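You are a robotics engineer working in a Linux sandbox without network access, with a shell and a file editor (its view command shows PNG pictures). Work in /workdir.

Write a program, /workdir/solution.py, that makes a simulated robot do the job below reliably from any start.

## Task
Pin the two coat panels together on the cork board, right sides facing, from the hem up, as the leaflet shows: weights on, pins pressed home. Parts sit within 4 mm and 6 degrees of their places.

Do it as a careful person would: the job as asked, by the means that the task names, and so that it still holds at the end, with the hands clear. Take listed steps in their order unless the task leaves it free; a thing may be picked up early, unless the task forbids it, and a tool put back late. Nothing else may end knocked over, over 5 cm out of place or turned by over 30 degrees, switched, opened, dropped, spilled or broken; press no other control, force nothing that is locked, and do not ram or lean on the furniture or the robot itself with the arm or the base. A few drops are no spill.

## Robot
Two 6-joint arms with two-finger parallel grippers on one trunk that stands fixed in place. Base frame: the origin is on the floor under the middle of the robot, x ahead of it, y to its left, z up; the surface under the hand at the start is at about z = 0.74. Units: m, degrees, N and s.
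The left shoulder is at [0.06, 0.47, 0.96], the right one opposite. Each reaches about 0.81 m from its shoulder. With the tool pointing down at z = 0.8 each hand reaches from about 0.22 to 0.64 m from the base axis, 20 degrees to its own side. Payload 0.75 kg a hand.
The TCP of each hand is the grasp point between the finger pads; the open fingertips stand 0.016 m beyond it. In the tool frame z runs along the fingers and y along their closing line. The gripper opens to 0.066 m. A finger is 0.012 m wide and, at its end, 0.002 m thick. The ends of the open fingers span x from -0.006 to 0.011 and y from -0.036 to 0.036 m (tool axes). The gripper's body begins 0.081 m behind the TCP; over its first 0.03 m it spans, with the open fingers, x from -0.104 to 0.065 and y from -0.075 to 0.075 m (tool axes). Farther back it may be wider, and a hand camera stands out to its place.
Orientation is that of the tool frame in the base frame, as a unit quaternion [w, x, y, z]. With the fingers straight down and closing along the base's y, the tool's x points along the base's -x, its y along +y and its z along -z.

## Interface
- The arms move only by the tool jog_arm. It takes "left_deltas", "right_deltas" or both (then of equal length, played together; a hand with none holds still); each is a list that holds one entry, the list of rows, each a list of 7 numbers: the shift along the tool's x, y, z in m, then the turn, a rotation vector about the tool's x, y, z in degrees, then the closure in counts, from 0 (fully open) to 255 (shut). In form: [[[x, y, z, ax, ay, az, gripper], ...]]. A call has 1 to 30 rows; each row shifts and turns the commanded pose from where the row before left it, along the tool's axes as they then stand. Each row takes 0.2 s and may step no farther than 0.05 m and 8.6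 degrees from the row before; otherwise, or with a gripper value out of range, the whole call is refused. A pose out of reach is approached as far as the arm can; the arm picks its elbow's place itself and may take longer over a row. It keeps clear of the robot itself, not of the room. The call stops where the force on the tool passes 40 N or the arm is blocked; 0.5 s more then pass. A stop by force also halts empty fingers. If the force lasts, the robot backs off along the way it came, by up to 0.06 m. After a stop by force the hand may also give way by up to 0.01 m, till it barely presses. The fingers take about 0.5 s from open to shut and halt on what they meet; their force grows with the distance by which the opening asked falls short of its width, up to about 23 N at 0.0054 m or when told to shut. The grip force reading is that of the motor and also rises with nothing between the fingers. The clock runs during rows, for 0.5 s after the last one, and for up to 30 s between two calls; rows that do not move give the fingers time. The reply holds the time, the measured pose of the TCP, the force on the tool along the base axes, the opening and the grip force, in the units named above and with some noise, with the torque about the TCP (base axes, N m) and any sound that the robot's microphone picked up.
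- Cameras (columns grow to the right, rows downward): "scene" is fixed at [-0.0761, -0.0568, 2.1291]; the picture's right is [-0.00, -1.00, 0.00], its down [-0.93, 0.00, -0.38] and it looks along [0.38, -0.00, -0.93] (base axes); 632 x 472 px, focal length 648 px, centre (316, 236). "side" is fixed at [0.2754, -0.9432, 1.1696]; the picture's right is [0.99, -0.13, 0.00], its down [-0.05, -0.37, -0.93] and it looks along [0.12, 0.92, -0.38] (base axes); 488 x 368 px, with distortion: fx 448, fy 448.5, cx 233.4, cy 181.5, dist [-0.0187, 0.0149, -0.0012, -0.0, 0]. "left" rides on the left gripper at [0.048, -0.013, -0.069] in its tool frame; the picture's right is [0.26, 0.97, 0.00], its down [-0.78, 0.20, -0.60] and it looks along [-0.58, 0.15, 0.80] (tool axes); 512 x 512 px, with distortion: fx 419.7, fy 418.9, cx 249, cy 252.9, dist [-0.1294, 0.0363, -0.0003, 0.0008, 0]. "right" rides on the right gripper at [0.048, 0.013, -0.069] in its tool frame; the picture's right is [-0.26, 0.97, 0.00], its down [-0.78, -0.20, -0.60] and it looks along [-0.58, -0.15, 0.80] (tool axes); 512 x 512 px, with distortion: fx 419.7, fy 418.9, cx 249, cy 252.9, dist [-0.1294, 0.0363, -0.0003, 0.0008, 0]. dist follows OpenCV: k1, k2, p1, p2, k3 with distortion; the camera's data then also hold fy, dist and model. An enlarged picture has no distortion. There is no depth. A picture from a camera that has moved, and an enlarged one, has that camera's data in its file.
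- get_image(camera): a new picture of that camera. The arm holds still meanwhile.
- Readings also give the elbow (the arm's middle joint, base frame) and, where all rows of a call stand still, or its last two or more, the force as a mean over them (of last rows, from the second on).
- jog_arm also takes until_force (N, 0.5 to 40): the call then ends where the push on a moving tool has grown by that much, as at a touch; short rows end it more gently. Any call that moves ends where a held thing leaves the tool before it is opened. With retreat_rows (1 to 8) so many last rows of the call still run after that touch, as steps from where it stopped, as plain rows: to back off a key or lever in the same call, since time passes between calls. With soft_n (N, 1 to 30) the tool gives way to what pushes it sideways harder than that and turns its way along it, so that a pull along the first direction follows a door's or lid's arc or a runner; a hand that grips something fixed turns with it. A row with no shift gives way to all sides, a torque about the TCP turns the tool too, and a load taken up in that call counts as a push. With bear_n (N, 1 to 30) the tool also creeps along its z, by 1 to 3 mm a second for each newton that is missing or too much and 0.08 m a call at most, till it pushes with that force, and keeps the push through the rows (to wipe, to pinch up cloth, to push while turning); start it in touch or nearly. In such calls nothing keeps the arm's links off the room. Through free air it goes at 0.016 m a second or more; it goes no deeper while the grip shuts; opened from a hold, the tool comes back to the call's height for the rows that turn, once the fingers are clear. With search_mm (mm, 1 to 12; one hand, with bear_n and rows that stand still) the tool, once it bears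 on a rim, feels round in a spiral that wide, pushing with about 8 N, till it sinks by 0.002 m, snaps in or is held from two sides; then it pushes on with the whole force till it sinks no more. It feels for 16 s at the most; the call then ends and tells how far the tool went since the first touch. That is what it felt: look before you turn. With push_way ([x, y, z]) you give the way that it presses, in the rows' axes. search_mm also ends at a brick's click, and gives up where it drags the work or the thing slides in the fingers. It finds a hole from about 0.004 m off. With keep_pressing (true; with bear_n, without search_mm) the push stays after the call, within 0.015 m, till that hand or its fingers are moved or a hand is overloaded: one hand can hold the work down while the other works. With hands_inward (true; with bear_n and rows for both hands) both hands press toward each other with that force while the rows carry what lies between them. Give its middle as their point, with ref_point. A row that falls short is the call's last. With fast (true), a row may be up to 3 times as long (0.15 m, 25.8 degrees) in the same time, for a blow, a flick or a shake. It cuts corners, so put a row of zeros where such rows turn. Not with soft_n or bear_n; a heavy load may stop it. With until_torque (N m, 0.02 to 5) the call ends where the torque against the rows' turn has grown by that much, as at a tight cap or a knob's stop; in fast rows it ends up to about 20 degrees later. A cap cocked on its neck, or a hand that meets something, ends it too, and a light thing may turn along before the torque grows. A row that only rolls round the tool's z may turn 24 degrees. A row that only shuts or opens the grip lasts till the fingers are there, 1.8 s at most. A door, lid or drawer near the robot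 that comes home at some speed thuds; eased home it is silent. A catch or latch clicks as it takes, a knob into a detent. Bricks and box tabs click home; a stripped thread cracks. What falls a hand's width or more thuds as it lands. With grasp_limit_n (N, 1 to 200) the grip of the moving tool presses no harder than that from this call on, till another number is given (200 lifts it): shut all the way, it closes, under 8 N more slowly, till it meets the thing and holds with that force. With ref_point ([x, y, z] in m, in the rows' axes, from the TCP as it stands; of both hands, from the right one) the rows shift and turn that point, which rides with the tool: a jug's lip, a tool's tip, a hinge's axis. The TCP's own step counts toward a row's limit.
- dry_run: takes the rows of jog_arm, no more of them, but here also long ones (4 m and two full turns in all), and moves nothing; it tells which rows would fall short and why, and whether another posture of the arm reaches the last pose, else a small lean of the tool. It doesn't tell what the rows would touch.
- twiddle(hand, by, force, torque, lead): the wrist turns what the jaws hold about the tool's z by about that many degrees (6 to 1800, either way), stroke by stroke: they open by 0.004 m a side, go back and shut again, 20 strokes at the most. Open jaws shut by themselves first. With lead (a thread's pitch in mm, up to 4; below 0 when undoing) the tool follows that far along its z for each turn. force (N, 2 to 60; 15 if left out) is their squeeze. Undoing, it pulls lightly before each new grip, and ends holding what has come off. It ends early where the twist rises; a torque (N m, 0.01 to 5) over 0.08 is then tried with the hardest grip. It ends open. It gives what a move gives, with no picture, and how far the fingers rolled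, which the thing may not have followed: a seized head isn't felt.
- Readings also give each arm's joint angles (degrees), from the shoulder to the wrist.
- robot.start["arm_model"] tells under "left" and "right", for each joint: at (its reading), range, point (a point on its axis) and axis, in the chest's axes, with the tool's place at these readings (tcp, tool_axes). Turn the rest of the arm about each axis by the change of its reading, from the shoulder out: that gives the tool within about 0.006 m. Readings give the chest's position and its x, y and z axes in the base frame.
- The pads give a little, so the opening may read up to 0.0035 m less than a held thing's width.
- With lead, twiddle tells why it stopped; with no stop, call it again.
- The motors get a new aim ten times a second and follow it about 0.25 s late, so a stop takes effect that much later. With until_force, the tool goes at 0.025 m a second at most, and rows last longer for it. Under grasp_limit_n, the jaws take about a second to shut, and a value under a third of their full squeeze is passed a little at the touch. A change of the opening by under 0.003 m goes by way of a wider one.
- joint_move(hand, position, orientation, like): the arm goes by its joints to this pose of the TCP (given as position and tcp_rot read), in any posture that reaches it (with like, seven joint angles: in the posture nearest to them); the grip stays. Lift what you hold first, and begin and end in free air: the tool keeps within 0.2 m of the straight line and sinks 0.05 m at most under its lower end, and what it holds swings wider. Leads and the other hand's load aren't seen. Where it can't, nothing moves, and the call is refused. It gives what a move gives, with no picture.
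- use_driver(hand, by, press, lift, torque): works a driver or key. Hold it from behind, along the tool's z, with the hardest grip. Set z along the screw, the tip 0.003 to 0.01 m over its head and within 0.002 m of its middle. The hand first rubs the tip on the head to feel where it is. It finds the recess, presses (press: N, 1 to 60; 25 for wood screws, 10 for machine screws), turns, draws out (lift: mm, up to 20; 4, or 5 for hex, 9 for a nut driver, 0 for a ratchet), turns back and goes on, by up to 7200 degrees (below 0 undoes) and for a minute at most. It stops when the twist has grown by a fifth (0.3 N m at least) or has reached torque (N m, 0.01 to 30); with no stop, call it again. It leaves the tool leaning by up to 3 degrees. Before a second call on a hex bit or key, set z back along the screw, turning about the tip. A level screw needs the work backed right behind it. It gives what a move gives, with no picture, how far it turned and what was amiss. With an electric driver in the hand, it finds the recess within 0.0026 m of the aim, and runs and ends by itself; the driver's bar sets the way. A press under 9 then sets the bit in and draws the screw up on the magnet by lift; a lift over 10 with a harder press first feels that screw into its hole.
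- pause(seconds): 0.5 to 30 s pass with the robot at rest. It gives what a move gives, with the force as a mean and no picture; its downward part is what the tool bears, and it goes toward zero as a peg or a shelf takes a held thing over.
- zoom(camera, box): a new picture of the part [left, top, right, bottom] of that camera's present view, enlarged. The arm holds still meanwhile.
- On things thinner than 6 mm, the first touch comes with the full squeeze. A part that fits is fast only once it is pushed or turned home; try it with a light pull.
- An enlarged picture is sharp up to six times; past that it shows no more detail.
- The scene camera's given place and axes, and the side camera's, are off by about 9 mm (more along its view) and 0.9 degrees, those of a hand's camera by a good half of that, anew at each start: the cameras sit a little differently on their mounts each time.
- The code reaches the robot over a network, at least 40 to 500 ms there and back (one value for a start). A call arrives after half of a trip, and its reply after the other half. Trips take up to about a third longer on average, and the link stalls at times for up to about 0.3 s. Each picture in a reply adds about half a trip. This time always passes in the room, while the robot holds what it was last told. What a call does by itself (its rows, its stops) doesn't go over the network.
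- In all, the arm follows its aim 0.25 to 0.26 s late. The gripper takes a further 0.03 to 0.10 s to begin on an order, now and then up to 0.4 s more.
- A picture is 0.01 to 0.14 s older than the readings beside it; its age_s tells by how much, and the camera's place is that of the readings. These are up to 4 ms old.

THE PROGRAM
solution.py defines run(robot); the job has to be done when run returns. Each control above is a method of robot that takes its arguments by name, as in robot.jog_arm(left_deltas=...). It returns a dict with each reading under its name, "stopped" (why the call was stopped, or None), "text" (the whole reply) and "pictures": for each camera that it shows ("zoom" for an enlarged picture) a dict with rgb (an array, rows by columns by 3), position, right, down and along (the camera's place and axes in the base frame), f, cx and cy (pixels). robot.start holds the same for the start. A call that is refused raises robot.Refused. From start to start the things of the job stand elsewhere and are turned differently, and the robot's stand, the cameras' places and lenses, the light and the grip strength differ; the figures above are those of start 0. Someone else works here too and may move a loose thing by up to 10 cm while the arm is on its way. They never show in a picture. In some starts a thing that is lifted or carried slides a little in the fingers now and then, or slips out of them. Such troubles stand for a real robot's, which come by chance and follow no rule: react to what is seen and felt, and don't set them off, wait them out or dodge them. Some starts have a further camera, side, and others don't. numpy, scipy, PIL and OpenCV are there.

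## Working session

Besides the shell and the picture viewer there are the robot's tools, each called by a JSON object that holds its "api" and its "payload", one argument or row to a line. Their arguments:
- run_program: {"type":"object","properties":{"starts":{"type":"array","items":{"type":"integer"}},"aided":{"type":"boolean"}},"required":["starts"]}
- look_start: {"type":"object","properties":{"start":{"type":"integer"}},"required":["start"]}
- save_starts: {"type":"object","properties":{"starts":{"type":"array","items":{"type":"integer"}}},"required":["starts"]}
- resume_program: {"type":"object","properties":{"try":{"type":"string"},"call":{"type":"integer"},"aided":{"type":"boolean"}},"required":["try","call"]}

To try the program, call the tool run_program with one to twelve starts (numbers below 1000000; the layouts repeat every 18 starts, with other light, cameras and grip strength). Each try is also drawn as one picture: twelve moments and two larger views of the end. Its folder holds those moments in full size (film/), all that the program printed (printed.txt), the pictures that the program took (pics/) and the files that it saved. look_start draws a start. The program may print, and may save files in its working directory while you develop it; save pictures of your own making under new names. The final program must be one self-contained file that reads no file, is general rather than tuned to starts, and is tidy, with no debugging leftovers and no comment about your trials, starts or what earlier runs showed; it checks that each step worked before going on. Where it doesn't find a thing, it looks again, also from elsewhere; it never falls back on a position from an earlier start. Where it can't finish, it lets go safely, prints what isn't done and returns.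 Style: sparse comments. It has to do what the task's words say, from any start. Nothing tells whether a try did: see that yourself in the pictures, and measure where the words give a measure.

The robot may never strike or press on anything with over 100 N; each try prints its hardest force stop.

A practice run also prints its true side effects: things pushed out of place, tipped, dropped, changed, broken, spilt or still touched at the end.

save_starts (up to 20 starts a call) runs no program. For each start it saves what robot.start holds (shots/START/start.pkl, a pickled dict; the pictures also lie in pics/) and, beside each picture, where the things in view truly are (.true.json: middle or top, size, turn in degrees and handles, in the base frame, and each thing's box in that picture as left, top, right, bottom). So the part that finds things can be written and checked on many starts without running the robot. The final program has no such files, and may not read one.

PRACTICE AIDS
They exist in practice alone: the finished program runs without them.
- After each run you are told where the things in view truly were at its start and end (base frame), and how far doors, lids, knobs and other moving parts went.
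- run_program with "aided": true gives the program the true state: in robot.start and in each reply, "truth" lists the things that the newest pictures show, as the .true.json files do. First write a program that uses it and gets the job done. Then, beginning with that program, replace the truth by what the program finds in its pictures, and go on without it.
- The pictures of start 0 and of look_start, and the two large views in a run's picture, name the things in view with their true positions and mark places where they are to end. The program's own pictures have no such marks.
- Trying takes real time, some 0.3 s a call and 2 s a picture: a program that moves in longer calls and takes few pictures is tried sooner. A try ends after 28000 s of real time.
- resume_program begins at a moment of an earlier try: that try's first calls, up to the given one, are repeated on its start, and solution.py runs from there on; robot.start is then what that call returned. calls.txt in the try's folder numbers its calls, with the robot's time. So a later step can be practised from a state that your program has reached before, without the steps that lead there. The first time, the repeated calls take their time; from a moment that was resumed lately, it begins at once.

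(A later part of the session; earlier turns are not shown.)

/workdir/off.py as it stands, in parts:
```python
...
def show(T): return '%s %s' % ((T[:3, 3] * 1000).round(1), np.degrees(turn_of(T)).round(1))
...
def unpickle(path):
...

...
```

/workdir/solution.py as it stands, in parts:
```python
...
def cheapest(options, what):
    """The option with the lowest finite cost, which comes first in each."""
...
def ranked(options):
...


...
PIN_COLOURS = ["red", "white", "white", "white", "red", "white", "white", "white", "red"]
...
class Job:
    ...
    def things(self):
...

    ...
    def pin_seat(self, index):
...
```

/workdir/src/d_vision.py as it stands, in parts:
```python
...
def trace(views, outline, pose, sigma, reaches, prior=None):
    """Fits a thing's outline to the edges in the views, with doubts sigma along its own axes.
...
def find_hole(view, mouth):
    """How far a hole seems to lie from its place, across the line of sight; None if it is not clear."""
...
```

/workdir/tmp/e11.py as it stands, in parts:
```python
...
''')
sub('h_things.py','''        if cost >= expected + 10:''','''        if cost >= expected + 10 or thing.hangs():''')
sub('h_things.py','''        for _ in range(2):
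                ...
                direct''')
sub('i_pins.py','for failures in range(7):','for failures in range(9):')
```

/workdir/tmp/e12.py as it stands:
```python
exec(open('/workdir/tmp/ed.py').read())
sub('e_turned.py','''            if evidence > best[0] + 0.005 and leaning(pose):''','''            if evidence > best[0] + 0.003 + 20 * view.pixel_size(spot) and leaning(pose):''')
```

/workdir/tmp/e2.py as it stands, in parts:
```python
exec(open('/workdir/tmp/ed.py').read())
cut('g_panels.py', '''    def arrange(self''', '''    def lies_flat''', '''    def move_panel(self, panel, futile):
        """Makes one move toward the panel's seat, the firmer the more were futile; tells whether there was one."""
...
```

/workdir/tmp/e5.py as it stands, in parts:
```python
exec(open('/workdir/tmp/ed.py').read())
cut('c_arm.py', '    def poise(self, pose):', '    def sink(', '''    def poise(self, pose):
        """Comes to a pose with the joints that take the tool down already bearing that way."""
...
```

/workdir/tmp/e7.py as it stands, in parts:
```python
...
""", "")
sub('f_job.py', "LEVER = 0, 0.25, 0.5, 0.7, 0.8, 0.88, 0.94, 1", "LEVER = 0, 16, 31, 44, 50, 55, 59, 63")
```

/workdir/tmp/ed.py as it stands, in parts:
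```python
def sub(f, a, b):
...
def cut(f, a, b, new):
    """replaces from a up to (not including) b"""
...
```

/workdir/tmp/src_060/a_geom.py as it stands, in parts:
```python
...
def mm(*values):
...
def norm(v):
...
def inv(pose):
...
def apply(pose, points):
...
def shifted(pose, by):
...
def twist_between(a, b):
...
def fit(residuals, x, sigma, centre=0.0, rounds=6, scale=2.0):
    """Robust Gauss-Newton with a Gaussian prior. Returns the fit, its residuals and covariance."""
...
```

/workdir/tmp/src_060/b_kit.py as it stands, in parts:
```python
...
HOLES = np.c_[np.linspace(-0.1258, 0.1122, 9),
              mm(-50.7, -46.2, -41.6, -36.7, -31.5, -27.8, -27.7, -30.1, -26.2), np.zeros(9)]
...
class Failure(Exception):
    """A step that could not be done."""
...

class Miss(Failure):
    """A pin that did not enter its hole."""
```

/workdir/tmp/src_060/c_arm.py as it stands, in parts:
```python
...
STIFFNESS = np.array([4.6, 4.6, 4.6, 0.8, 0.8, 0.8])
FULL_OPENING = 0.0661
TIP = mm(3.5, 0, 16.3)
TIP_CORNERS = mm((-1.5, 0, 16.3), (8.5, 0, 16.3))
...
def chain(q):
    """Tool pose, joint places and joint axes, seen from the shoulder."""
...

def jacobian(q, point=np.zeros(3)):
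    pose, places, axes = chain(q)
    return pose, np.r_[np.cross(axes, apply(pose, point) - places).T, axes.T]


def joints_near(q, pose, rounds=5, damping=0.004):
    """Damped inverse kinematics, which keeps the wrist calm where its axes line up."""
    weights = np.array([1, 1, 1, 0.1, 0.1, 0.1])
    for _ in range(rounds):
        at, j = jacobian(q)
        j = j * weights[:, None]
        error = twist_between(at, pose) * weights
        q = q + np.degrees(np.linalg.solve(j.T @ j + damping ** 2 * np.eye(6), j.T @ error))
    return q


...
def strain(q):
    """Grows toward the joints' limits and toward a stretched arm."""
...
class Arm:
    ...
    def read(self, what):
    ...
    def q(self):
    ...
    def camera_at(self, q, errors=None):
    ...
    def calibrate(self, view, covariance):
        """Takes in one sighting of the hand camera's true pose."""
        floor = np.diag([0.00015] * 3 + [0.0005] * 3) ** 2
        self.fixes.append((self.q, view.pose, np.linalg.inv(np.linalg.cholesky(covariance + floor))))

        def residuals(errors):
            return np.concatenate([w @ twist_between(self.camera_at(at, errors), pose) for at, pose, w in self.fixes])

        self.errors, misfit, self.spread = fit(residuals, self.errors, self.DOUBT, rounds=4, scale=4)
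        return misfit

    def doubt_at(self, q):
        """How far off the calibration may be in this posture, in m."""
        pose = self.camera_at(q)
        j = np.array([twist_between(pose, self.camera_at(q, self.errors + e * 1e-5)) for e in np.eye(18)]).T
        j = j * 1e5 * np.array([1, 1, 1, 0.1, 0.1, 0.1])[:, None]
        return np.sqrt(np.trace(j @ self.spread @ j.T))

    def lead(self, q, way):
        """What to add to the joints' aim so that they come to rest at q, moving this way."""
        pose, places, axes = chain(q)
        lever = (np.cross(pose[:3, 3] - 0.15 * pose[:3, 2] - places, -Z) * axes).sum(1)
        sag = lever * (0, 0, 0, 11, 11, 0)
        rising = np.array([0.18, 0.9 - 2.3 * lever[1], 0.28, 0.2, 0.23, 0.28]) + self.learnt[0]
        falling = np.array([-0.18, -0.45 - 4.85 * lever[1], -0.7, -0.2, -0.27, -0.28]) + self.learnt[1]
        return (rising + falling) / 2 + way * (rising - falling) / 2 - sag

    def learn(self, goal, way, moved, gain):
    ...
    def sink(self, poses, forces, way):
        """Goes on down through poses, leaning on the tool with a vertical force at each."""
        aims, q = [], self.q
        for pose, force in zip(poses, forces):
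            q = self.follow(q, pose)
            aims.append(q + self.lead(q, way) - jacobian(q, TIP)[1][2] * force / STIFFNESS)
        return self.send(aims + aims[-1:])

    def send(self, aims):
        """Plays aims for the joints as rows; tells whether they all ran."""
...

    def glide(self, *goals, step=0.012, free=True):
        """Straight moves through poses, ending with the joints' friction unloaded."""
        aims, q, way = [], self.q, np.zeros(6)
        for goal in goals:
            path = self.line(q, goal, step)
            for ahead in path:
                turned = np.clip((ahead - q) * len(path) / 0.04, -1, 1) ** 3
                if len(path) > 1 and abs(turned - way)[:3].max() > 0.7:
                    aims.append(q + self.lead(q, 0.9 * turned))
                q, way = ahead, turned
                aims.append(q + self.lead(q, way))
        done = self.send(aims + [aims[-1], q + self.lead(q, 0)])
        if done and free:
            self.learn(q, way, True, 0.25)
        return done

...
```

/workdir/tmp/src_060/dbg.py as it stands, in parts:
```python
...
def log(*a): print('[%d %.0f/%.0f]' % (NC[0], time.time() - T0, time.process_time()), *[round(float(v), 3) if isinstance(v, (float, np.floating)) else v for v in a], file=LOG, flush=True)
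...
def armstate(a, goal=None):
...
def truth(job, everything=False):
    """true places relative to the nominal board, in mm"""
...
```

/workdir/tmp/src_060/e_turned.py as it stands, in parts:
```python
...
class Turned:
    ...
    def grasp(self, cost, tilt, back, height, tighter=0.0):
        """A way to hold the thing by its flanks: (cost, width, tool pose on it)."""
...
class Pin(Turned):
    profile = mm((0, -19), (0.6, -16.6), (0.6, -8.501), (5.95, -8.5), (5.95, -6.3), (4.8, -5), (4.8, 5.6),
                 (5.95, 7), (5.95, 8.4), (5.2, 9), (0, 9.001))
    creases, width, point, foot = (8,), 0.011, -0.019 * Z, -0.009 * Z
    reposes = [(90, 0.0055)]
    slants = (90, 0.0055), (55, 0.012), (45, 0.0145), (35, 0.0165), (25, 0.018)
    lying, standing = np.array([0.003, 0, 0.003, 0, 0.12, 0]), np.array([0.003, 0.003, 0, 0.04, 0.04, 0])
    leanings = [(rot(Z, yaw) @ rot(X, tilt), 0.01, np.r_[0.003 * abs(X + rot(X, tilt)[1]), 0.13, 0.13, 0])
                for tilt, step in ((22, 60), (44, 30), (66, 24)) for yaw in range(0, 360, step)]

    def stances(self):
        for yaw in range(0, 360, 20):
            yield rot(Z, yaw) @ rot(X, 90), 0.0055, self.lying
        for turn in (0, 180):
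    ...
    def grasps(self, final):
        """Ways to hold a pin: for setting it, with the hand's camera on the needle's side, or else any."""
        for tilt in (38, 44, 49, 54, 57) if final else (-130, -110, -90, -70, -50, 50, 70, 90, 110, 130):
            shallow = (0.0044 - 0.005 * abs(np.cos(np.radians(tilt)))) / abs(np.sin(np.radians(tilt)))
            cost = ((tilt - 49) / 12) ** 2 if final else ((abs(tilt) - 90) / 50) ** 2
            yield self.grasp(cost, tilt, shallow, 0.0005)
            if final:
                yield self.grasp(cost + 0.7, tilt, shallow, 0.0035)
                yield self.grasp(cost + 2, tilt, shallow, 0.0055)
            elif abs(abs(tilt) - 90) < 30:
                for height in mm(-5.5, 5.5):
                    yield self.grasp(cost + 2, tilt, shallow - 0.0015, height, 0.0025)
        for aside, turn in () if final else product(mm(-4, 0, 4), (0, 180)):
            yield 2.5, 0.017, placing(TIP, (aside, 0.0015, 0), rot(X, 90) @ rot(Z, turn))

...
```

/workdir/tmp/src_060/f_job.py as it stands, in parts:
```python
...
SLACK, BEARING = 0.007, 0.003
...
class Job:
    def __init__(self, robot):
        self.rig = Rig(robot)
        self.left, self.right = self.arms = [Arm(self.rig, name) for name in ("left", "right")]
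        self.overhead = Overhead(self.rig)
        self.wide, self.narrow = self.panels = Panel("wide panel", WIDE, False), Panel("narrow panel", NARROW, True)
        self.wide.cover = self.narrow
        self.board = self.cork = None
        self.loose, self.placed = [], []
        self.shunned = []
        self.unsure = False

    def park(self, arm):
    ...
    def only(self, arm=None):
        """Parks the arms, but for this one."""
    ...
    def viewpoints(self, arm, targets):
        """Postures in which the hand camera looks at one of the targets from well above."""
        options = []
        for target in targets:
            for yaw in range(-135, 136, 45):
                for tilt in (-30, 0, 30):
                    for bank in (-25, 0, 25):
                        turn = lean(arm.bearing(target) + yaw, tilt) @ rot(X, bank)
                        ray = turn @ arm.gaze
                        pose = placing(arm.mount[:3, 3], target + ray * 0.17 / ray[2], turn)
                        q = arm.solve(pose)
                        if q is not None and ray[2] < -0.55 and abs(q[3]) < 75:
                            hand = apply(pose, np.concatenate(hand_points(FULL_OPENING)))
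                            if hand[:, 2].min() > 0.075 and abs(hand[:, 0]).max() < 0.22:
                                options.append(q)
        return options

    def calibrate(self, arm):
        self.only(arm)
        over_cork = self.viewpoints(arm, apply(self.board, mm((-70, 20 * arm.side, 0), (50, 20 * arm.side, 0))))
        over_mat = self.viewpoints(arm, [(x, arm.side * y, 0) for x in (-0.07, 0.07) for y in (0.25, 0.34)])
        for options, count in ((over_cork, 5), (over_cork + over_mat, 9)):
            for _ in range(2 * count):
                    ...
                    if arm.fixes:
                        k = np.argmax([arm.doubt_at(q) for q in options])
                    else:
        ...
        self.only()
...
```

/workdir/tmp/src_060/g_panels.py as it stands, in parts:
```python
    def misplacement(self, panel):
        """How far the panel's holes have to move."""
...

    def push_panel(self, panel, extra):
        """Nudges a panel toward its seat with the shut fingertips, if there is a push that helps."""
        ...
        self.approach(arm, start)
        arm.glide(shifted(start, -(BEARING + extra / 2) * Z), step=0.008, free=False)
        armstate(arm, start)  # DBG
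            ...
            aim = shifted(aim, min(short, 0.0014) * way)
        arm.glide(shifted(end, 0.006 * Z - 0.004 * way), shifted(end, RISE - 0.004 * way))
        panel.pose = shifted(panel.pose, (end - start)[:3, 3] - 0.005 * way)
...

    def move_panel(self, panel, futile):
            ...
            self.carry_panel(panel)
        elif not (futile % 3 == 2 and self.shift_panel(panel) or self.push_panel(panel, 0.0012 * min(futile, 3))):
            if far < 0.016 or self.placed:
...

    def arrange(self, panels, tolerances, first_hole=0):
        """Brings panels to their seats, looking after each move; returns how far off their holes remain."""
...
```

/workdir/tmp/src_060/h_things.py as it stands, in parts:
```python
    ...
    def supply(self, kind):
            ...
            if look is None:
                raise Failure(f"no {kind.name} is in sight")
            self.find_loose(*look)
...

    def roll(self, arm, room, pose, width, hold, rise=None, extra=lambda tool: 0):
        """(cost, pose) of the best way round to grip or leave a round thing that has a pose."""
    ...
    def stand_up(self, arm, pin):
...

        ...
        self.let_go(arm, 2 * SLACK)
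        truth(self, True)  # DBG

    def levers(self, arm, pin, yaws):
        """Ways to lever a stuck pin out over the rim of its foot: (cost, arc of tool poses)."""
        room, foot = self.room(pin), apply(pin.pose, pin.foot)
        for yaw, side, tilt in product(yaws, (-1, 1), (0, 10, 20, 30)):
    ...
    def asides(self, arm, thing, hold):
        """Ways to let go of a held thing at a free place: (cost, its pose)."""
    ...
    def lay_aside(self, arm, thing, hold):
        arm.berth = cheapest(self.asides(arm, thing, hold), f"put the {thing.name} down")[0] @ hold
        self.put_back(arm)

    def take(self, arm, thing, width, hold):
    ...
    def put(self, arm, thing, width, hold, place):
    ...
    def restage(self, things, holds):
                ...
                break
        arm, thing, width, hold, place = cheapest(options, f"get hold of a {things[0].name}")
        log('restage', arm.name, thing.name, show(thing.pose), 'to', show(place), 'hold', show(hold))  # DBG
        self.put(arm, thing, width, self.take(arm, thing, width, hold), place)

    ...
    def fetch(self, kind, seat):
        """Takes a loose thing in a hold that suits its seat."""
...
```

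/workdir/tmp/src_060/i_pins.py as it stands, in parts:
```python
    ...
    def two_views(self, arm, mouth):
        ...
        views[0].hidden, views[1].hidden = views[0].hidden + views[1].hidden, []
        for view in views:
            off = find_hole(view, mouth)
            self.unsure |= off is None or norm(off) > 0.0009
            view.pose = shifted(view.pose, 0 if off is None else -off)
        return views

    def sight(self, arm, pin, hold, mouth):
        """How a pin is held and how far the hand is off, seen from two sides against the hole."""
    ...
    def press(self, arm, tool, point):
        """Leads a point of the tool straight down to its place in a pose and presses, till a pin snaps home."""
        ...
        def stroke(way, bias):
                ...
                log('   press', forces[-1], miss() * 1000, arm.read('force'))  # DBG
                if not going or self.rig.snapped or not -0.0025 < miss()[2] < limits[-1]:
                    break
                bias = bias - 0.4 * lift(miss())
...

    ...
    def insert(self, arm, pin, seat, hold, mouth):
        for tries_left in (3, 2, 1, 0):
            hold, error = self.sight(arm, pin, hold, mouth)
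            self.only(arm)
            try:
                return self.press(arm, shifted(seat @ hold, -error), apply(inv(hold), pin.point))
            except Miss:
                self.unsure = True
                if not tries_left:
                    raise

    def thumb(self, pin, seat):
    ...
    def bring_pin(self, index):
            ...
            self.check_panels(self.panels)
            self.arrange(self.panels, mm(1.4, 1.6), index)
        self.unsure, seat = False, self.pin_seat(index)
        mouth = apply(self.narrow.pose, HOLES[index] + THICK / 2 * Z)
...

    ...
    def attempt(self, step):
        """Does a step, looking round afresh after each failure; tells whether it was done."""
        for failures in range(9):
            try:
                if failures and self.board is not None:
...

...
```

```bash
cd /workdir && cat > tmp/e1.py <<'EOF'
exec(open('/workdir/tmp/ed.py').read())
# force feed-forward
sub('c_arm.py', '''    def lead(self, q, way):
        """What to add to the joints' aim so that they come to rest at q, moving this way."""
        pose, places, axes = chain(q)
''', '''    def lead(self, q, way, force=np.zeros(3)):
        """What to add to the joints' aim so that they come to q, moving this way and pushing with a force."""
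        pose, places, axes = chain(q)
        torques = np.cross(axes, apply(pose, TIP) - places) @ force
''')
sub('c_arm.py', "way * (rising - falling) / 2 - sag\n", "way * (rising - falling) / 2 - sag + torques / STIFFNESS\n")
sub('c_arm.py', "aims.append(q + self.lead(q, way) - jacobian(q, TIP)[1][2] * force / STIFFNESS)", "aims.append(q + self.lead(q, way, -force * Z))")
sub('c_arm.py', '''def jacobian(q, point=np.zeros(3)):
    pose, places, axes = chain(q)
    return pose, np.r_[np.cross(axes, apply(pose, point) - places).T, axes.T]
''', '''def jacobian(q):
    pose, places, axes = chain(q)
    return pose, np.r_[np.cross(axes, pose[:3, 3] - places).T, axes.T]
''')
sub('c_arm.py', "def glide(self, *goals, step=0.012, free=True):", "def glide(self, *goals, step=0.012, free=True, force=np.zeros(3)):")
sub('c_arm.py', "aims.append(q + self.lead(q, 0.9 * turned))", "aims.append(q + self.lead(q, 0.9 * turned, force))")
sub('c_arm.py', '''                aims.append(q + self.lead(q, way))
        done = self.send(aims + [aims[-1], q + self.lead(q, 0)])''', '''                aims.append(q + self.lead(q, way, force))
        done = self.send(aims + [aims[-1], q + self.lead(q, 0, force)])''')
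sub('g_panels.py', "def push_panel(self, panel, extra):", "def push_panel(self, panel, firmness):")
cut('g_panels.py', "        arm.glide(shifted(start, -(BEARING + extra / 2) * Z)", "        arm.glide(shifted(end, 0.006 * Z - 0.004 * way)", '''        arm.glide(shifted(start, -0.001 * Z), step=0.008, free=False)
        armstate(arm, start)  # DBG
        thrust = 0.7 + 2 * bool(self.placed) + firmness
        for _ in range(4):
            arm.glide(end, step=0.003, free=False, force=thrust * way - (2 + 0.7 * firmness) * Z)
            armstate(arm, end)  # DBG
            short = (apply(end, TIP) - apply(arm.pose, TIP)) @ way + 0.001 * firmness
            if short < 0.0003:
                break
            thrust += min(short / 0.002, 0.8)
''')
sub('g_panels.py', "self.push_panel(panel, 0.0012 * min(futile, 3))", "self.push_panel(panel, min(futile, 3))")
# calibration
sub('f_job.py', "if q is not None and ray[2] < -0.55 and abs(q[3]) < 75:", "if q is not None and ray[2] < -0.55 and abs(q[3]) < 75 and strain(q) < 1.6:")
EOF
python3 tmp/e1.py; grep -n "jacobian(" src/*.py; W=200 ./R 060_start116 0 130 "cheapest|seen|board|dump|shown" | grep -E "fix right|FAIL" | head -24
cat > tmp/t5.py <<'EOF'
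exec(open('/workdir/off.py').read())
for d in sorted(glob.glob('/workdir/runs/060_*')):
    job = unpickle(os.path.basename(d) + '/step0.pkl'); out = []
    for arm in job.arms:
        a = job.viewpoints(arm, apply(job.board, mm((-70, 20 * arm.side, 0), (50, 20 * arm.side, 0))))
        b = job.viewpoints(arm, [(x, arm.side * y, 0) for x in (-0.07, 0.07) for y in (0.25, 0.34)])
        c = job.viewpoints(arm, apply(job.board, HOLES[3:5]))
        out += [len(a), len(b), len(c), round(min(q[2] for q in a + b))]
    print(os.path.basename(d), job.right.stand[:2, 3], out)
EOF
python3 tmp/t5.py
```

```text
src/c_arm.py:33:def jacobian(q):
src/c_arm.py:42:        at, j = jacobian(q)
38 fix right [52. 51. 46. -0. 84. 1.] 97 21 118 doubt 44.0 surprise [6.8 -5.2 10.6] [-4.1 1.3 -2.]
40 fix right [43. 37. 84. 4. 20. 138.] 70 24 94 doubt 18.8 surprise [-0.7 5.9 2.6] [0. 0.4 -0.3]
42 fix right [25. 67. 20. 37. 109. -71.] 113 0 113 doubt 4.4 surprise [10.2 30.1 -12.] [-1.6 -1.9 -8.2]
46 fix right [24. 29. 88. 44. 52. -51.] 83 13 96 doubt 1.9 surprise [4. -2.6 -1.3] [-1.1 -0.6 -1.]
48 fix right [50. 18. 106. -17. 18. 59.] 8 0 6 doubt 0.6 surprise [12.6 10.5 3.3] [2.1 -1.5 -0.9]
50 fix right [38. 68. 22. 29. 97. 79.] 18 0 18 doubt 0.6 surprise [-2.8 3.9 -15.5] [0.5 3.7 0.4]
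52 fix right [-14. 46. 61. 33. 93. -85.] 0 12 8 doubt 0.9 surprise [-19.1 -4.3 5.7] [-1.2 3.1 1.2]
54 fix right [-9. 47. 54. 27. 91. -116.] 0 12 8 doubt 0.9 surprise [-11. -12.4 2.9] [-2.6 1.1 0.9]
56 fix right [-18. 25. 98. 30. 83. -101.] 0 10 10 doubt 0.9 surprise [-1.1 -2.1 -2.6] [0.1 0.2 0.3]
58 fix right [-2. 58. 36. 17. 120. -115.] 0 16 13 doubt 0.9 surprise [-4.3 -2. 5.2] [-0.1 0.2 0.3]
60 fix right [-11. 24. 96. 26. 77. -131.] 0 11 11 doubt 0.6 surprise [2.3 -0.2 -2.7] [0.3 0.1 0.3]
62 fix right [-4. 53. 47. 34. 98. -80.] 0 12 7 doubt 0.6 surprise [6.5 10. -12.6] [0.9 -1.1 0.1]
64 fix right [-13. 11. 121. 53. 47. -71.] 0 22 22 doubt 0.6 surprise [-1.4 3.1 -4.7] [0.5 -0.2 -0.3]
66 fix right [42. 19. 108. -26. 65. 35.] 0 33 33 doubt 0.6 surprise [-3.5 3.2 -0.7] [0.4 -0.3 0.1]
68 fix right [3. 49. 51. 14. 106. -152.] 0 14 9 doubt 0.5 surprise [-3.4 -9.3 1.7] [-1.7 -0.4 0.4]
70 fix right [2. 57. 36. 28. 99. -111.] 0 8 5 doubt 0.4 surprise [0.3 7.1 0.6] [0.9 -1.3 0.5]
72 fix right [10. 39. 73. 14. 88. 122.] 0 0 0 doubt 0.4 surprise [0. 0. 0.] [0. 0. 0.]
74 fix right [61. 45. 62. -32. 94. 161.] 0 16 9 doubt 0.4 surprise [10.1 18.7 -3.] [3. -2.7 0.6]
76 fix right [-0. 28. 93. 29. 49. -167.] 0 5 5 doubt 0.4 surprise [2. -4.8 -1.9] [-0.4 0.4 0.4]
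78 fix right [15. 43. 65. -0. 72. 136.] 0 0 0 doubt 0.4 surprise [0. 0. 0.] [0. 0. 0.]
80 fix right [35. 53. 45. -15. 109. 149.] 0 9 7 doubt 0.4 surprise [15.9 7.9 15.3] [2.3 -2.3 -2.4]
82 fix right [37. 54. 42. -28. 95. 113.] 0 3 3 doubt 0.4 surprise [-9.7 -12.2 2.3] [-1.5 2.6 1.9]
84 fix right [51. 38. 75. -31. 91. 166.] 0 10 5 doubt 0.4 surprise [8.2 16.9 3.2] [3.3 -3.2 0.]
86 fix right [-8. 16. 109. 38. 49. -92.] 0 27 27 doubt 0.4 surprise [-0. -0.5 -4.5] [0.5 0.3 0.2]
060_start109 [-0.47 -0.55] [36, 66, 23, 32, 12, 50, 18, 28]
060_start110 [-0.38 -0.47] [39, 72, 26, 32, 39, 73, 54, 26]
060_start111 [-0.47 -0.47] [26, 66, 23, 25, 19, 62, 24, 26]
060_start113 [-0.48 -0.47] [18, 60, 19, 31, 18, 60, 24, 25]
060_start116 [-0.43 -0.47] [34, 70, 25, 28, 32, 69, 30, 26]
060_start117 [-0.44 -0.49] [34, 70, 24, 29, 27, 67, 25, 25]
060_start118 [-0.41 -0.43] [30, 68, 25, 27, 37, 73, 53, 33]
060_start119 [-0.48 -0.53] [34, 67, 24, 29, 12, 50, 18, 29]
060_start122 [-0.4  -0.52] [43, 74, 43, 27, 27, 66, 27, 27]
060_start123 [-0.38 -0.4 ] [26, 67, 24, 27, 50, 74, 58, 27]
060_start124 [-0.47 -0.48] [26, 64, 22, 25, 19, 62, 23, 26]
060_start125 [-0.37 -0.52] [45, 75, 46, 26, 32, 70, 33, 29]
```

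```bash
cd /workdir && cat > tmp/e2.py <<'EOF'
exec(open('/workdir/tmp/ed.py').read())
sub('c_arm.py', '''        """Takes in one sighting of the hand camera's true pose."""
''', '''        """Takes in one sighting of the hand camera's true pose, unless it is at odds with the others."""
        if norm(twist_between(self.camera_at(self.q), view.pose) * LEVERAGE) > 3 * self.doubt_at(self.q) + 0.003:
            log('ODD FIX')  # DBG
            return
''')
sub('c_arm.py', '''        self.errors, misfit, self.spread = fit(residuals, self.errors, self.DOUBT, rounds=4, scale=4)
        return misfit
''', '''        self.errors, _, self.spread = fit(residuals, self.errors, self.DOUBT, rounds=4, scale=4)
''')
sub('c_arm.py', '''        j = np.array([twist_between(pose, self.camera_at(q, self.errors + e * 1e-5)) for e in np.eye(18)]).T
        j = j * 1e5 * np.array([1, 1, 1, 0.1, 0.1, 0.1])[:, None]
        return np.sqrt(np.trace(j @ self.spread @ j.T))
''', '''        j = [twist_between(pose, self.camera_at(q, self.errors + e * 1e-5)) for e in np.eye(18)] * LEVERAGE * 1e5
        return np.sqrt(np.trace(j.T @ self.spread @ j))
''')
sub('c_arm.py', '''    weights = np.array([1, 1, 1, 0.1, 0.1, 0.1])
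    for _ in range(rounds):
        at, j = jacobian(q)
        j = j * weights[:, None]
        error = twist_between(at, pose) * weights
''', '''    for _ in range(rounds):
        at, j = jacobian(q)
        j, error = j * LEVERAGE[:, None], twist_between(at, pose) * LEVERAGE
''')
sub('c_arm.py', "FULL_OPENING = 0.0661\n", "LEVERAGE = np.array([1, 1, 1, 0.1, 0.1, 0.1])\nFULL_OPENING = 0.0661\n")
sub('f_job.py', "k = np.argmax([arm.doubt_at(q) for q in options])", "k = np.argmax([arm.doubt_at(q) * self.chance.uniform(0.8, 1) for q in options])")
sub('f_job.py', "        self.unsure = False\n", "        self.unsure = self.askew = False\n        self.chance = np.random.default_rng(0)\n")
# strokes
sub('i_pins.py', '''        for view in views:
            off = find_hole(view, mouth)
            self.unsure |= off is None or norm(off) > 0.0009
''', '''        self.askew = True
        for view in views:
            off = find_hole(view, mouth)
            self.unsure |= off is None or norm(off) > 0.0009
            self.askew &= off is None or norm(off) > 0.0016
''')
sub('i_pins.py', '''                if not going or self.rig.snapped or not -0.0025 < miss()[2] < limits[-1]:
''', '''                astray = norm(miss()[:2]) > 0.0019 and miss()[2] > 0.007
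                if astray or not going or self.rig.snapped or not -0.0025 < miss()[2] < limits[-1]:
''')
sub('i_pins.py', '''        for tries_left in (3, 2, 1, 0):
            hold, error = self.sight(arm, pin, hold, mouth)
            self.only(arm)
            try:
                return self.press(arm, shifted(seat @ hold, -error), apply(inv(hold), pin.point))
            except Miss:
                self.unsure = True
                if not tries_left:
                    raise
''', '''        for misses in range(4):
            hold, error = self.sight(arm, pin, hold, mouth)
            if misses and self.askew:
                raise Failure("the narrow panel has slid")
            self.only(arm)
            with suppress(Miss):
                return self.press(arm, shifted(seat @ hold, -error), apply(inv(hold), pin.point))
            self.unsure = True
        raise Failure(f"the {pin.name} does not go into its hole")
''')
sub('i_pins.py', '''            self.arrange(self.panels, mm(1.4, 1.6), index)
''', '''            self.arrange(self.panels, mm(1.4, 1.6, 1.9, 2.2, 2.2), index)
            if max(norm(self.misplacement(panel)[index]) for panel in self.panels) > 0.003:
                raise Failure("the holes do not line up")
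''')
# patience
sub('b_kit.py', '''class Miss(Failure):''', '''class Loss(Failure):
    """A thing that a search of the whole table did not find."""


class Miss(Failure):''')
sub('h_things.py', '''raise Failure(f"no {kind.name} is in sight")''', '''raise Loss(f"no {kind.name} is in sight")''')
sub('i_pins.py', '''        for failures in range(9):
            try:''', '''        losses = 0
        for failures in range(9):
            try:''')
sub('i_pins.py', '''truth(self, True)  # DBG
        return False''', '''truth(self, True)  # DBG
                losses += isinstance(failure, Loss)
                if losses == 2:
                    break
        return False''')
sub('h_things.py', "self.put(arm, thing, width, self.take(arm, thing, width, hold), place)", "self.put(arm, thing, width, self.take(arm, thing, width, hold), shifted(place, 0.001 * Z))")
EOF
python3 tmp/e2.py; grep -n "\.calibrate(" src/*.py
# how often would the new rules have fired in the last batch
cat > tmp/t6.py <<'EOF'
import glob,re,numpy as np
num=lambda s:[float(x) for x in re.findall(r'-?\d+\.?\d*(?:e-?\d+)?',s)]
for d in sorted(glob.glob('/workdir/runs/0[56]*')):
    try: L=open(d+'/log.txt').read().split('\n')
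    except: continue
    holes=[];miss=False
    for i,l in enumerate(L):
        b=l.split('] ',1)[-1].strip()
        if b.startswith('press'):
            v=num(b)
            if np.hypot(*v[1:3])>1.9 and v[3]>7:
                nxt=[x for x in L[i:i+10] if 'RAISED' in x or 'snap' in x][:1]
                print(d[-12:],'astray',v[:4],nxt and nxt[0][-50:])
        if b.startswith('hole'):
            v=num(b); holes.append(9 if v[0]<=.6 else round(np.linalg.norm(v[1:4]),1))
        if b.startswith('sight'):
            if min(holes[-2:])>1.6: print(d[-12:],l[:6],'askew',holes[-2:],'after miss' if miss else '')
            miss=False
        if 'RAISED the pin does not go' in l: miss=True
EOF
python3 tmp/t6.py | tail -50
```

```text
src/f_job.py:158:                        arm.calibrate(*fix)
/050_start54 astray [0.5, 2.47, 2.36, 10.4] 0 769/95] RAISED the pin does not go into its hole
/050_start54 astray [0.5, 1.88, 1.94, 10.4] 2 842/97] RAISED the pin does not go into its hole
/050_start54 astray [0.5, 2.22, 1.91, 9.99] 6 951/99] RAISED the pin does not go into its hole
/050_start54 astray [0.5, 2.22, 1.97, 10.2] 1038/101] RAISED the pin does not go into its hole
/050_start54 astray [0.5, 1.88, 1.3, 10.47] 1694/186] RAISED the pin does not go into its hole
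/050_start54 astray [0.5, 2.26, 1.35, 10.65] 1786/188] RAISED the pin does not go into its hole
/050_start54 astray [0.5, 1.82, 0.95, 10.58] 2361/223] RAISED the pin does not go into its hole
/050_start60 astray [0.5, 3.19, 0.68, 9.62]  893/123] RAISED the pin does not go into its hole
/050_start60 astray [0.5, 1.28, 2.36, 10.2] 1350/186] RAISED the pin does not go into its hole
/050_start70 astray [0.5, 1.9, 0.88, 8.68] 1481/168] RAISED the pin does not go into its hole
/050_start70 astray [3.0, 2.39, 1.35, 8.58] 1481/168] RAISED the pin does not go into its hole
/050_start70 astray [3.0, 1.79, 1.4, 7.99] 1586/170] RAISED the pin does not go into its hole
/056_start82 astray [0.5, 2.42, 0.48, 10.12] 1974/304] RAISED the pin does not go into its hole
/056_start82 astray [0.5, 2.25, 0.87, 10.44] 2548/350] RAISED the pin does not go into its hole
/056_start82 astray [0.5, 1.74, 1.26, 10.66] 2912/365] RAISED the pin does not go into its hole
/056_start88 astray [0.5, 1.8, 0.91, 10.01] 1674/145] RAISED the pin does not go into its hole
/056_start88 astray [0.5, 1.12, 2.13, 10.98] 2490/179] RAISED the pin does not go into its hole
/058_start77 [233 1 askew [np.float64(4.0), np.float64(4.0)] 
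/058_start77 [507 2 askew [np.float64(3.1), np.float64(3.4)] 
/058_start77 astray [0.5, 2.84, 1.28, 11.55] 2886/376] RAISED the pin does not go into its hole
/058_start77 [516 2 askew [np.float64(2.9), np.float64(3.2)] after miss
/058_start80 [227 1 askew [np.float64(4.6), np.float64(3.9)] 
/058_start80 [320 1 askew [np.float64(3.7), np.float64(3.4)] 
/058_start80 [382 2 askew [np.float64(3.7), np.float64(2.7)] 
/058_start80 [460 2 askew [np.float64(2.9), np.float64(2.1)] 
060_start113 astray [0.5, 2.1, 1.01, 10.78] 3051/362] RAISED the pin does not go into its hole
060_start119 [615 3 askew [np.float64(2.9), np.float64(3.0)] after miss
060_start122 astray [0.5, 1.88, 1.12, 10.85] 2930/366] RAISED the pin does not go into its hole
060_start125 astray [0.5, 1.23, 2.85, 8.57] 1458/208] RAISED the pin does not go into its hole
060_start125 astray [3.0, 1.94, 4.11, 8.54] 1458/208] RAISED the pin does not go into its hole
060_start125 [304 1 askew [np.float64(3.1), np.float64(1.8)] after miss
060_start125 astray [3.0, 1.75, 1.79, 7.49] 1539/209] RAISED the pin does not go into its hole
060_start125 [316 1 askew [9, np.float64(2.8)] after miss
060_start125 [330 1 askew [np.float64(2.8), np.float64(3.6)] after miss
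060_start125 astray [3.0, 0.87, 1.85, 8.17] 1685/214] RAISED the pin does not go into its hole
060_start125 astray [3.0, 0.93, 2.35, 8.59] 2142/290] RAISED the pin does not go into its hole
060_start125 astray [3.0, 1.04, 2.18, 8.37] 2207/292] RAISED the pin does not go into its hole
060_start125 astray [3.0, 1.17, 1.93, 8.53] 2285/294] RAISED the pin does not go into its hole
060_start125 astray [3.0, 0.87, 1.91, 8.45] 2363/296] RAISED the pin does not go into its hole
060_start125 astray [3.0, 1.41, 2.2, 8.52] 3134/388] RAISED the pin does not go into its hole
060_start125 astray [3.0, 0.78, 1.81, 8.5] 3266/390] RAISED the pin does not go into its hole
060_start125 astray [3.0, 0.99, 1.7, 8.5] 3373/393] RAISED the pin does not go into its hole
060_start125 astray [3.0, 0.77, 2.34, 8.44] 4038/476] RAISED the pin does not go into its hole
060_start125 astray [3.0, 1.57, 2.23, 8.59] 4200/481] RAISED the pin does not go into its hole
060_start125 astray [0.5, 1.64, 1.14, 8.61] 4286/483] RAISED the pin does not go into its hole
060_start125 astray [3.0, 1.72, 1.65, 8.54] 4286/483] RAISED the pin does not go into its hole
```

```bash
cd /workdir && grep -nE "RAISED|loose|restage|inspect red|TRUTH" runs/060_start110/log.txt | tail -42 | head -22 | tr -s ' ' | cut -c1-260
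```

```text
254:[297 1168/147] restage right red pin [-177.8 -302.7 5.5] [ 35.5 -106. -106. ] to [ 0. -200. 5.5] [80.9 46.7 46.7] hold [11.4 0. -7.4] [ 0. -70. 0.]
256:[300 1196/152] inspect red pin [-177.82 -302.71 5.5 ] now [-0.16 -0.25 0. ] 0.442
261:[304 1202/152] RAISED the right hand missed the red pin
263:[305 1203/152] TRUTH side [ 1 -1 14] 0/0 front [ 1 -30 16] 0/0 b[ 0 -1 31]/0 b[-1 0 31]/0 p[-191 -295 2]/180 p[-163 -406 2]/90 p[ -95 -270 2]/90 p[ -6 -412 2]/90 p[ -14 -286 2]/90 p[ 49 -398 3]/90 p[ 41 -262 2]/90 p[ 77 -391 2]/90 p[ 124 -322 2]/90 board [
289:[325 1385/199] loose r[-190 -295 0]^ r[ -19 -285 5] r[ 121 -317 6] w[ -89 -269 5] w[ 47 -259 5] w[ 48 -403 6] w[-165 -411 6] w[ -4 -407 5] w[ 74 -387 6] w[-218 41 0]^
294:[327 1487/218] restage right red pin [ -18.9 -284.6 5.5] [ 64.9 -75.7 -75.7] to [ 0. -200. 5.5] [80.9 46.7 46.7] hold [-0.5 17.8 -0. ] [ 0. -127.3 127.3]
296:[330 1542/229] inspect red pin [ -18.92 -284.56 5.5 ] now [-0.17 0.11 0. ] 0.223
314:[348 1587/234] inspect red pin [ 0. -200. 5.5] now [-1.19 0.52 0. ] 0.218
352:[383 1747/256] RAISED the white pin does not hang in the block
456:[477 2242/307] restage right red pin [ 121.3 -317.4 5.5] [ 34.5 -106.7 -106.7] to [ 0. -200. 5.5] [86. 31.3 31.3] hold [ 12.8 -0. -13.9] [ 0. -70. 0.]
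458:[483 2263/314] inspect red pin [ 121.34 -317.42 5.5 ] now [ 0.08 -0.44 -0. ] 0.196
477:[504 2557/318] inspect red pin [ 0. -200. 5.5] now [-1.71 -1.46 -0. ] 1.115
507:[528 2692/340] restage right white pin [ 46.6 -259.2 5.5] [56.6 86.2 86.2] to [ 0. -200. 5.5] [80.9 46.7 46.7] hold [-11.9 0. 4. ] [ 0. 90. 0.]
557:[575 2910/364] restage right white pin [-164.7 -410.8 5.5] [ 89.4 -11.8 -11.8] to [ 0. -200. 5.5] [86. 31.3 31.3] hold [11.4 0. -7.4] [ 0. -70. 0.]
609:[624 3198/391] restage right white pin [ 74.3 -386.5 5.2] [ 32.4 -108.3 -108.3] to [ 0. -200. 5.5] [80.9 46.7 46.7] hold [ 12.8 -0. -13.9] [ 0. -70. 0.]
661:[676 3567/432] RAISED there is no way to get hold of a red pin
663:[677 3582/432] TRUTH side [ 1 -1 14] 0/0 front [ 1 -30 16] 0/0 b[ 0 -1 31]/0 b[-1 1 31]/0 p[-191 -295 2]/180 p[-2 -2 20]/0 p[-2 -2 20]/0 p[-2 -1 21]/0 p[-2 -1 20]/0 p[-2 -1 20]/0 p[-2 -2 21]/0 p[-2 -2 21]/1 p[-2 -2 21]/0 board [-2. -2.] 0 s[204 89 121]/0
673:[695 3663/488] loose r[-190 -295 0]^ w[-218 41 0]^
674:[695 3706/510] RAISED there is no way to get hold of a red pin
676:[696 3724/510] TRUTH side [ 1 -1 14] 0/0 front [ 1 -30 16] 0/0 b[ 0 -1 31]/0 b[-1 1 31]/0 p[-191 -295 2]/180 p[-2 -2 20]/0 p[-2 -2 20]/0 p[-2 -1 21]/0 p[-2 -1 20]/0 p[-2 -1 20]/0 p[-2 -2 21]/0 p[-2 -2 21]/1 p[-2 -2 21]/0
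686:[713 3816/573] loose r[-190 -295 0]^ w[-218 41 0]^
687:[713 3857/595] RAISED there is no way to get hold of a red pin
```

```bash
cd /workdir && grep -c "askew" src/*.py | grep -v ":0"; cat > tmp/t7.py <<'EOF'
exec(open('/workdir/off.py').read())
import time
job = unpickle('060_start110/step15.pkl')
pin = [t for t in job.loose if t.name == 'red pin'][0]
print(show(pin.pose), pin.pose[:3, 2], job.right.stand[:3, 3])
room = job.room(pin); arm = job.right
for tilt in (-180, -165, -150, -130, 130, 150, 165):
    for back, h in ((0.003, 0.0005), (0.003, -0.003), (0.001, 0.0005), (0.001, -0.003)):
        c, w, hold = pin.grasp(0, tilt, back, h)
        cost, pose = job.roll(arm, room, pin.pose, w + SLACK, hold)
        aside = []
        for t, ht in ((90, .0055), (110, .009), (125, .011), (140, .0115), (180, .009)):
            Pin.slants = (t, ht),
            aside.append(min((a for a, _ in job.asides(arm, pin, hold)), default=np.inf))
        print(tilt, back, h, round(cost, 1), np.round(aside, 1))
EOF
python3 tmp/t7.py
```

```text
src/f_job.py:1
src/i_pins.py:3
[-190.3 -295.    -0. ] [179.8  -0.   -0.2] [-0. -0. -1.] [-0.38 -0.47  0.21]
-180 0.003 0.0005 0.2 [inf inf 6.1 2.8 0.1]
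-180 0.003 -0.003 0.2 [inf inf 7.5 2.4 0.1]
-180 0.001 0.0005 0.2 [inf inf 6.8 2.5 0.1]
-180 0.001 -0.003 0.2 [inf inf 8.4 2.4 0.1]
-165 0.003 0.0005 0.7 [inf inf 3.4 0.1 0.1]
-165 0.003 -0.003 0.3 [inf inf 2.9 0.1 0.1]
-165 0.001 0.0005 0.4 [inf inf 3.  0.1 0.1]
-165 0.001 -0.003 0.3 [inf inf 2.7 0.1 0.1]
-150 0.003 0.0005 2.1 [inf 4.3 0.1 0.1 0.1]
-150 0.003 -0.003 0.6 [inf 4.4 0.1 0.1 0.1]
-150 0.001 0.0005 2.1 [inf 4.3 0.1 0.1 0.1]
-150 0.001 -0.003 0.4 [inf 3.9 0.1 0.1 0.1]
-130 0.003 0.0005 inf [4.3 0.1 0.1 0.1 0.1]
-130 0.003 -0.003 8.3 [4.4 0.1 0.1 0.1 0.1]
-130 0.001 0.0005 inf [4.3 0.1 0.1 0.1 0.1]
-130 0.001 -0.003 4.3 [4.4 0.1 0.1 0.1 0.1]
130 0.003 0.0005 inf [inf 1.7 0.9 0.6 inf]
130 0.003 -0.003 inf [inf 1.8 0.9 0.6 8.8]
130 0.001 0.0005 inf [inf 1.7 0.9 0.6 8.1]
130 0.001 -0.003 inf [inf 1.8 0.9 0.6 3.8]
150 0.003 0.0005 1.8 [inf 3.6 1.4 0.8 0.1]
150 0.003 -0.003 0.2 [inf 3.6 1.4 0.8 0.1]
150 0.001 0.0005 1.7 [inf 3.6 1.4 0.8 0.1]
150 0.001 -0.003 0.1 [inf 3.6 1.4 0.8 0.1]
165 0.003 0.0005 0.6 [inf 8.9 3.3 1.1 0.1]
165 0.003 -0.003 0.1 [inf inf 3.3 1.1 0.1]
165 0.001 0.0005 0.2 [inf inf 3.3 1.1 0.1]
165 0.001 -0.003 0.1 [inf 9.2 3.3 1.1 0.1]
```

```bash
cd /workdir && cat > tmp/e3.py <<'EOF'
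exec(open('/workdir/tmp/ed.py').read())
sub('e_turned.py', "else (-130, -110, -90, -70, -50, 50, 70, 90, 110, 130):", "else (*range(-150, -49, 20), *range(50, 151, 20)):")
sub('e_turned.py', "slants = (90, 0.0055), (55, 0.012), (45, 0.0145), (35, 0.0165), (25, 0.018)", "slants = (90, 0.0055), (55, 0.012), (45, 0.0145), (35, 0.0165), (25, 0.018), (125, 0.0105)")
sub('h_things.py', '''        arm, thing, width, hold, place = cheapest(options, f"get hold of a {things[0].name}")
''', '''        if not ranked(options):
            options = [(cost + then, arm, thing, width, hold) for cost, arm, thing, width, hold in firsts
                       for then, _ in self.asides(arm, thing, hold)]
            arm, thing, width, hold = cheapest(options, f"get hold of a {things[0].name}")
            self.lay_aside(arm, thing, self.take(arm, thing, width, hold))
            raise Failure(f"the {thing.name} lay awkwardly")
        _, arm, thing, width, hold, place = ranked(options)[0]
''')
EOF
python3 tmp/e3.py; cat > tmp/t8.py <<'EOF'
exec(open('/workdir/off.py').read())
import time
job = unpickle('060_start110/step15.pkl')
class Stop(Exception): pass
def take(self, arm, thing, width, hold): print('take', arm.name, show(thing.pose), width, show(hold)); return hold
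def put_back(self, arm): print('put_back', show(arm.berth))
def put(self, arm, thing, width, hold, place): print('put', show(place)); raise Stop
Job.take, Job.put_back, Job.put = take, put_back, put
t = time.time()
try: job.fetch(Pin('red'), job.pin_seat(8))
except Failure as f: print(f, time.time() - t)
for run, k in (('060_start113', 7), ('060_start123', 9), ('060_start109', 8)):
    job = unpickle(f'{run}/step{k}.pkl'); t = time.time()
    try: job.fetch(Pin(PIN_COLOURS[k - 7]), job.pin_seat(k - 7))
    except (Failure, Stop) as f: print(repr(f), time.time() - t)
# lead with a force equals the former formula
arm = job.right; q = np.array([20, 40, 60, 5, 50, 10.])
pose, places, axes = chain(q)
print(arm.lead(q, 1, -3 * Z) - arm.lead(q, 1), -np.cross(axes, apply(pose, TIP) - places).T[2] * 3 / STIFFNESS, arm.doubt_at(q) * 1000)
for f in (-2 * Z, X, Y):
    print(f, (apply(chain(q + arm.lead(q, 0, f) - arm.lead(q, 0))[0], TIP) - apply(pose, TIP)) * 1000)
EOF
python3 tmp/t8.py 2>&1 | grep -v cheapest; ./build.sh exp/full.py; python3 -m pyflakes solution.py 2>&1 | head; rm -rf tmp/src_061; cp -r src tmp/src_061
```

```text
take right [-190.3 -295.    -0. ] [179.8  -0.   -0.2] 0.011 [  5.    0.  -15.2] [  0. -30.   0.]
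put_back [   7.8 -194.5   23.4] [  47.3 -148.5   10.5]
the red pin lay awkwardly 31.609938621520996
fetch right red pin 0.198 tilt 49.0 h -0.473
take right [  -9.6 -312.3   24. ] [1.  0.6 0. ] 0.011 [-8.9  0.  12.9] [  0. 131.   0.]
fetch right white pin 0.818 tilt 49.0 h -0.473
take right [ -59.8 -313.    24. ] [-1.7 -0.4 -0. ] 0.011 [-8.9  0.  12.9] [  0. 131.   0.]
fetch right white pin 0.813 tilt 54.0 h -0.562
take right [  36.2 -342.5   24. ] [-0.3 -0.7  0. ] 0.011 [-9.7  0.  11.9] [  0. 126.   0.]
[ 0.    0.42  0.26 -0.06  0.39 -0.  ] [-0.    0.42  0.26 -0.06  0.39 -0.  ] 0.23386644838022239
[-0. -0. -2.] [-1.72 -0.68 -4.79]
[1. 0. 0.] [ 1.19 -0.43  0.85]
[0. 1. 0.] [-0.43  1.98  0.34]
python3.13: No module named pyflakes
```

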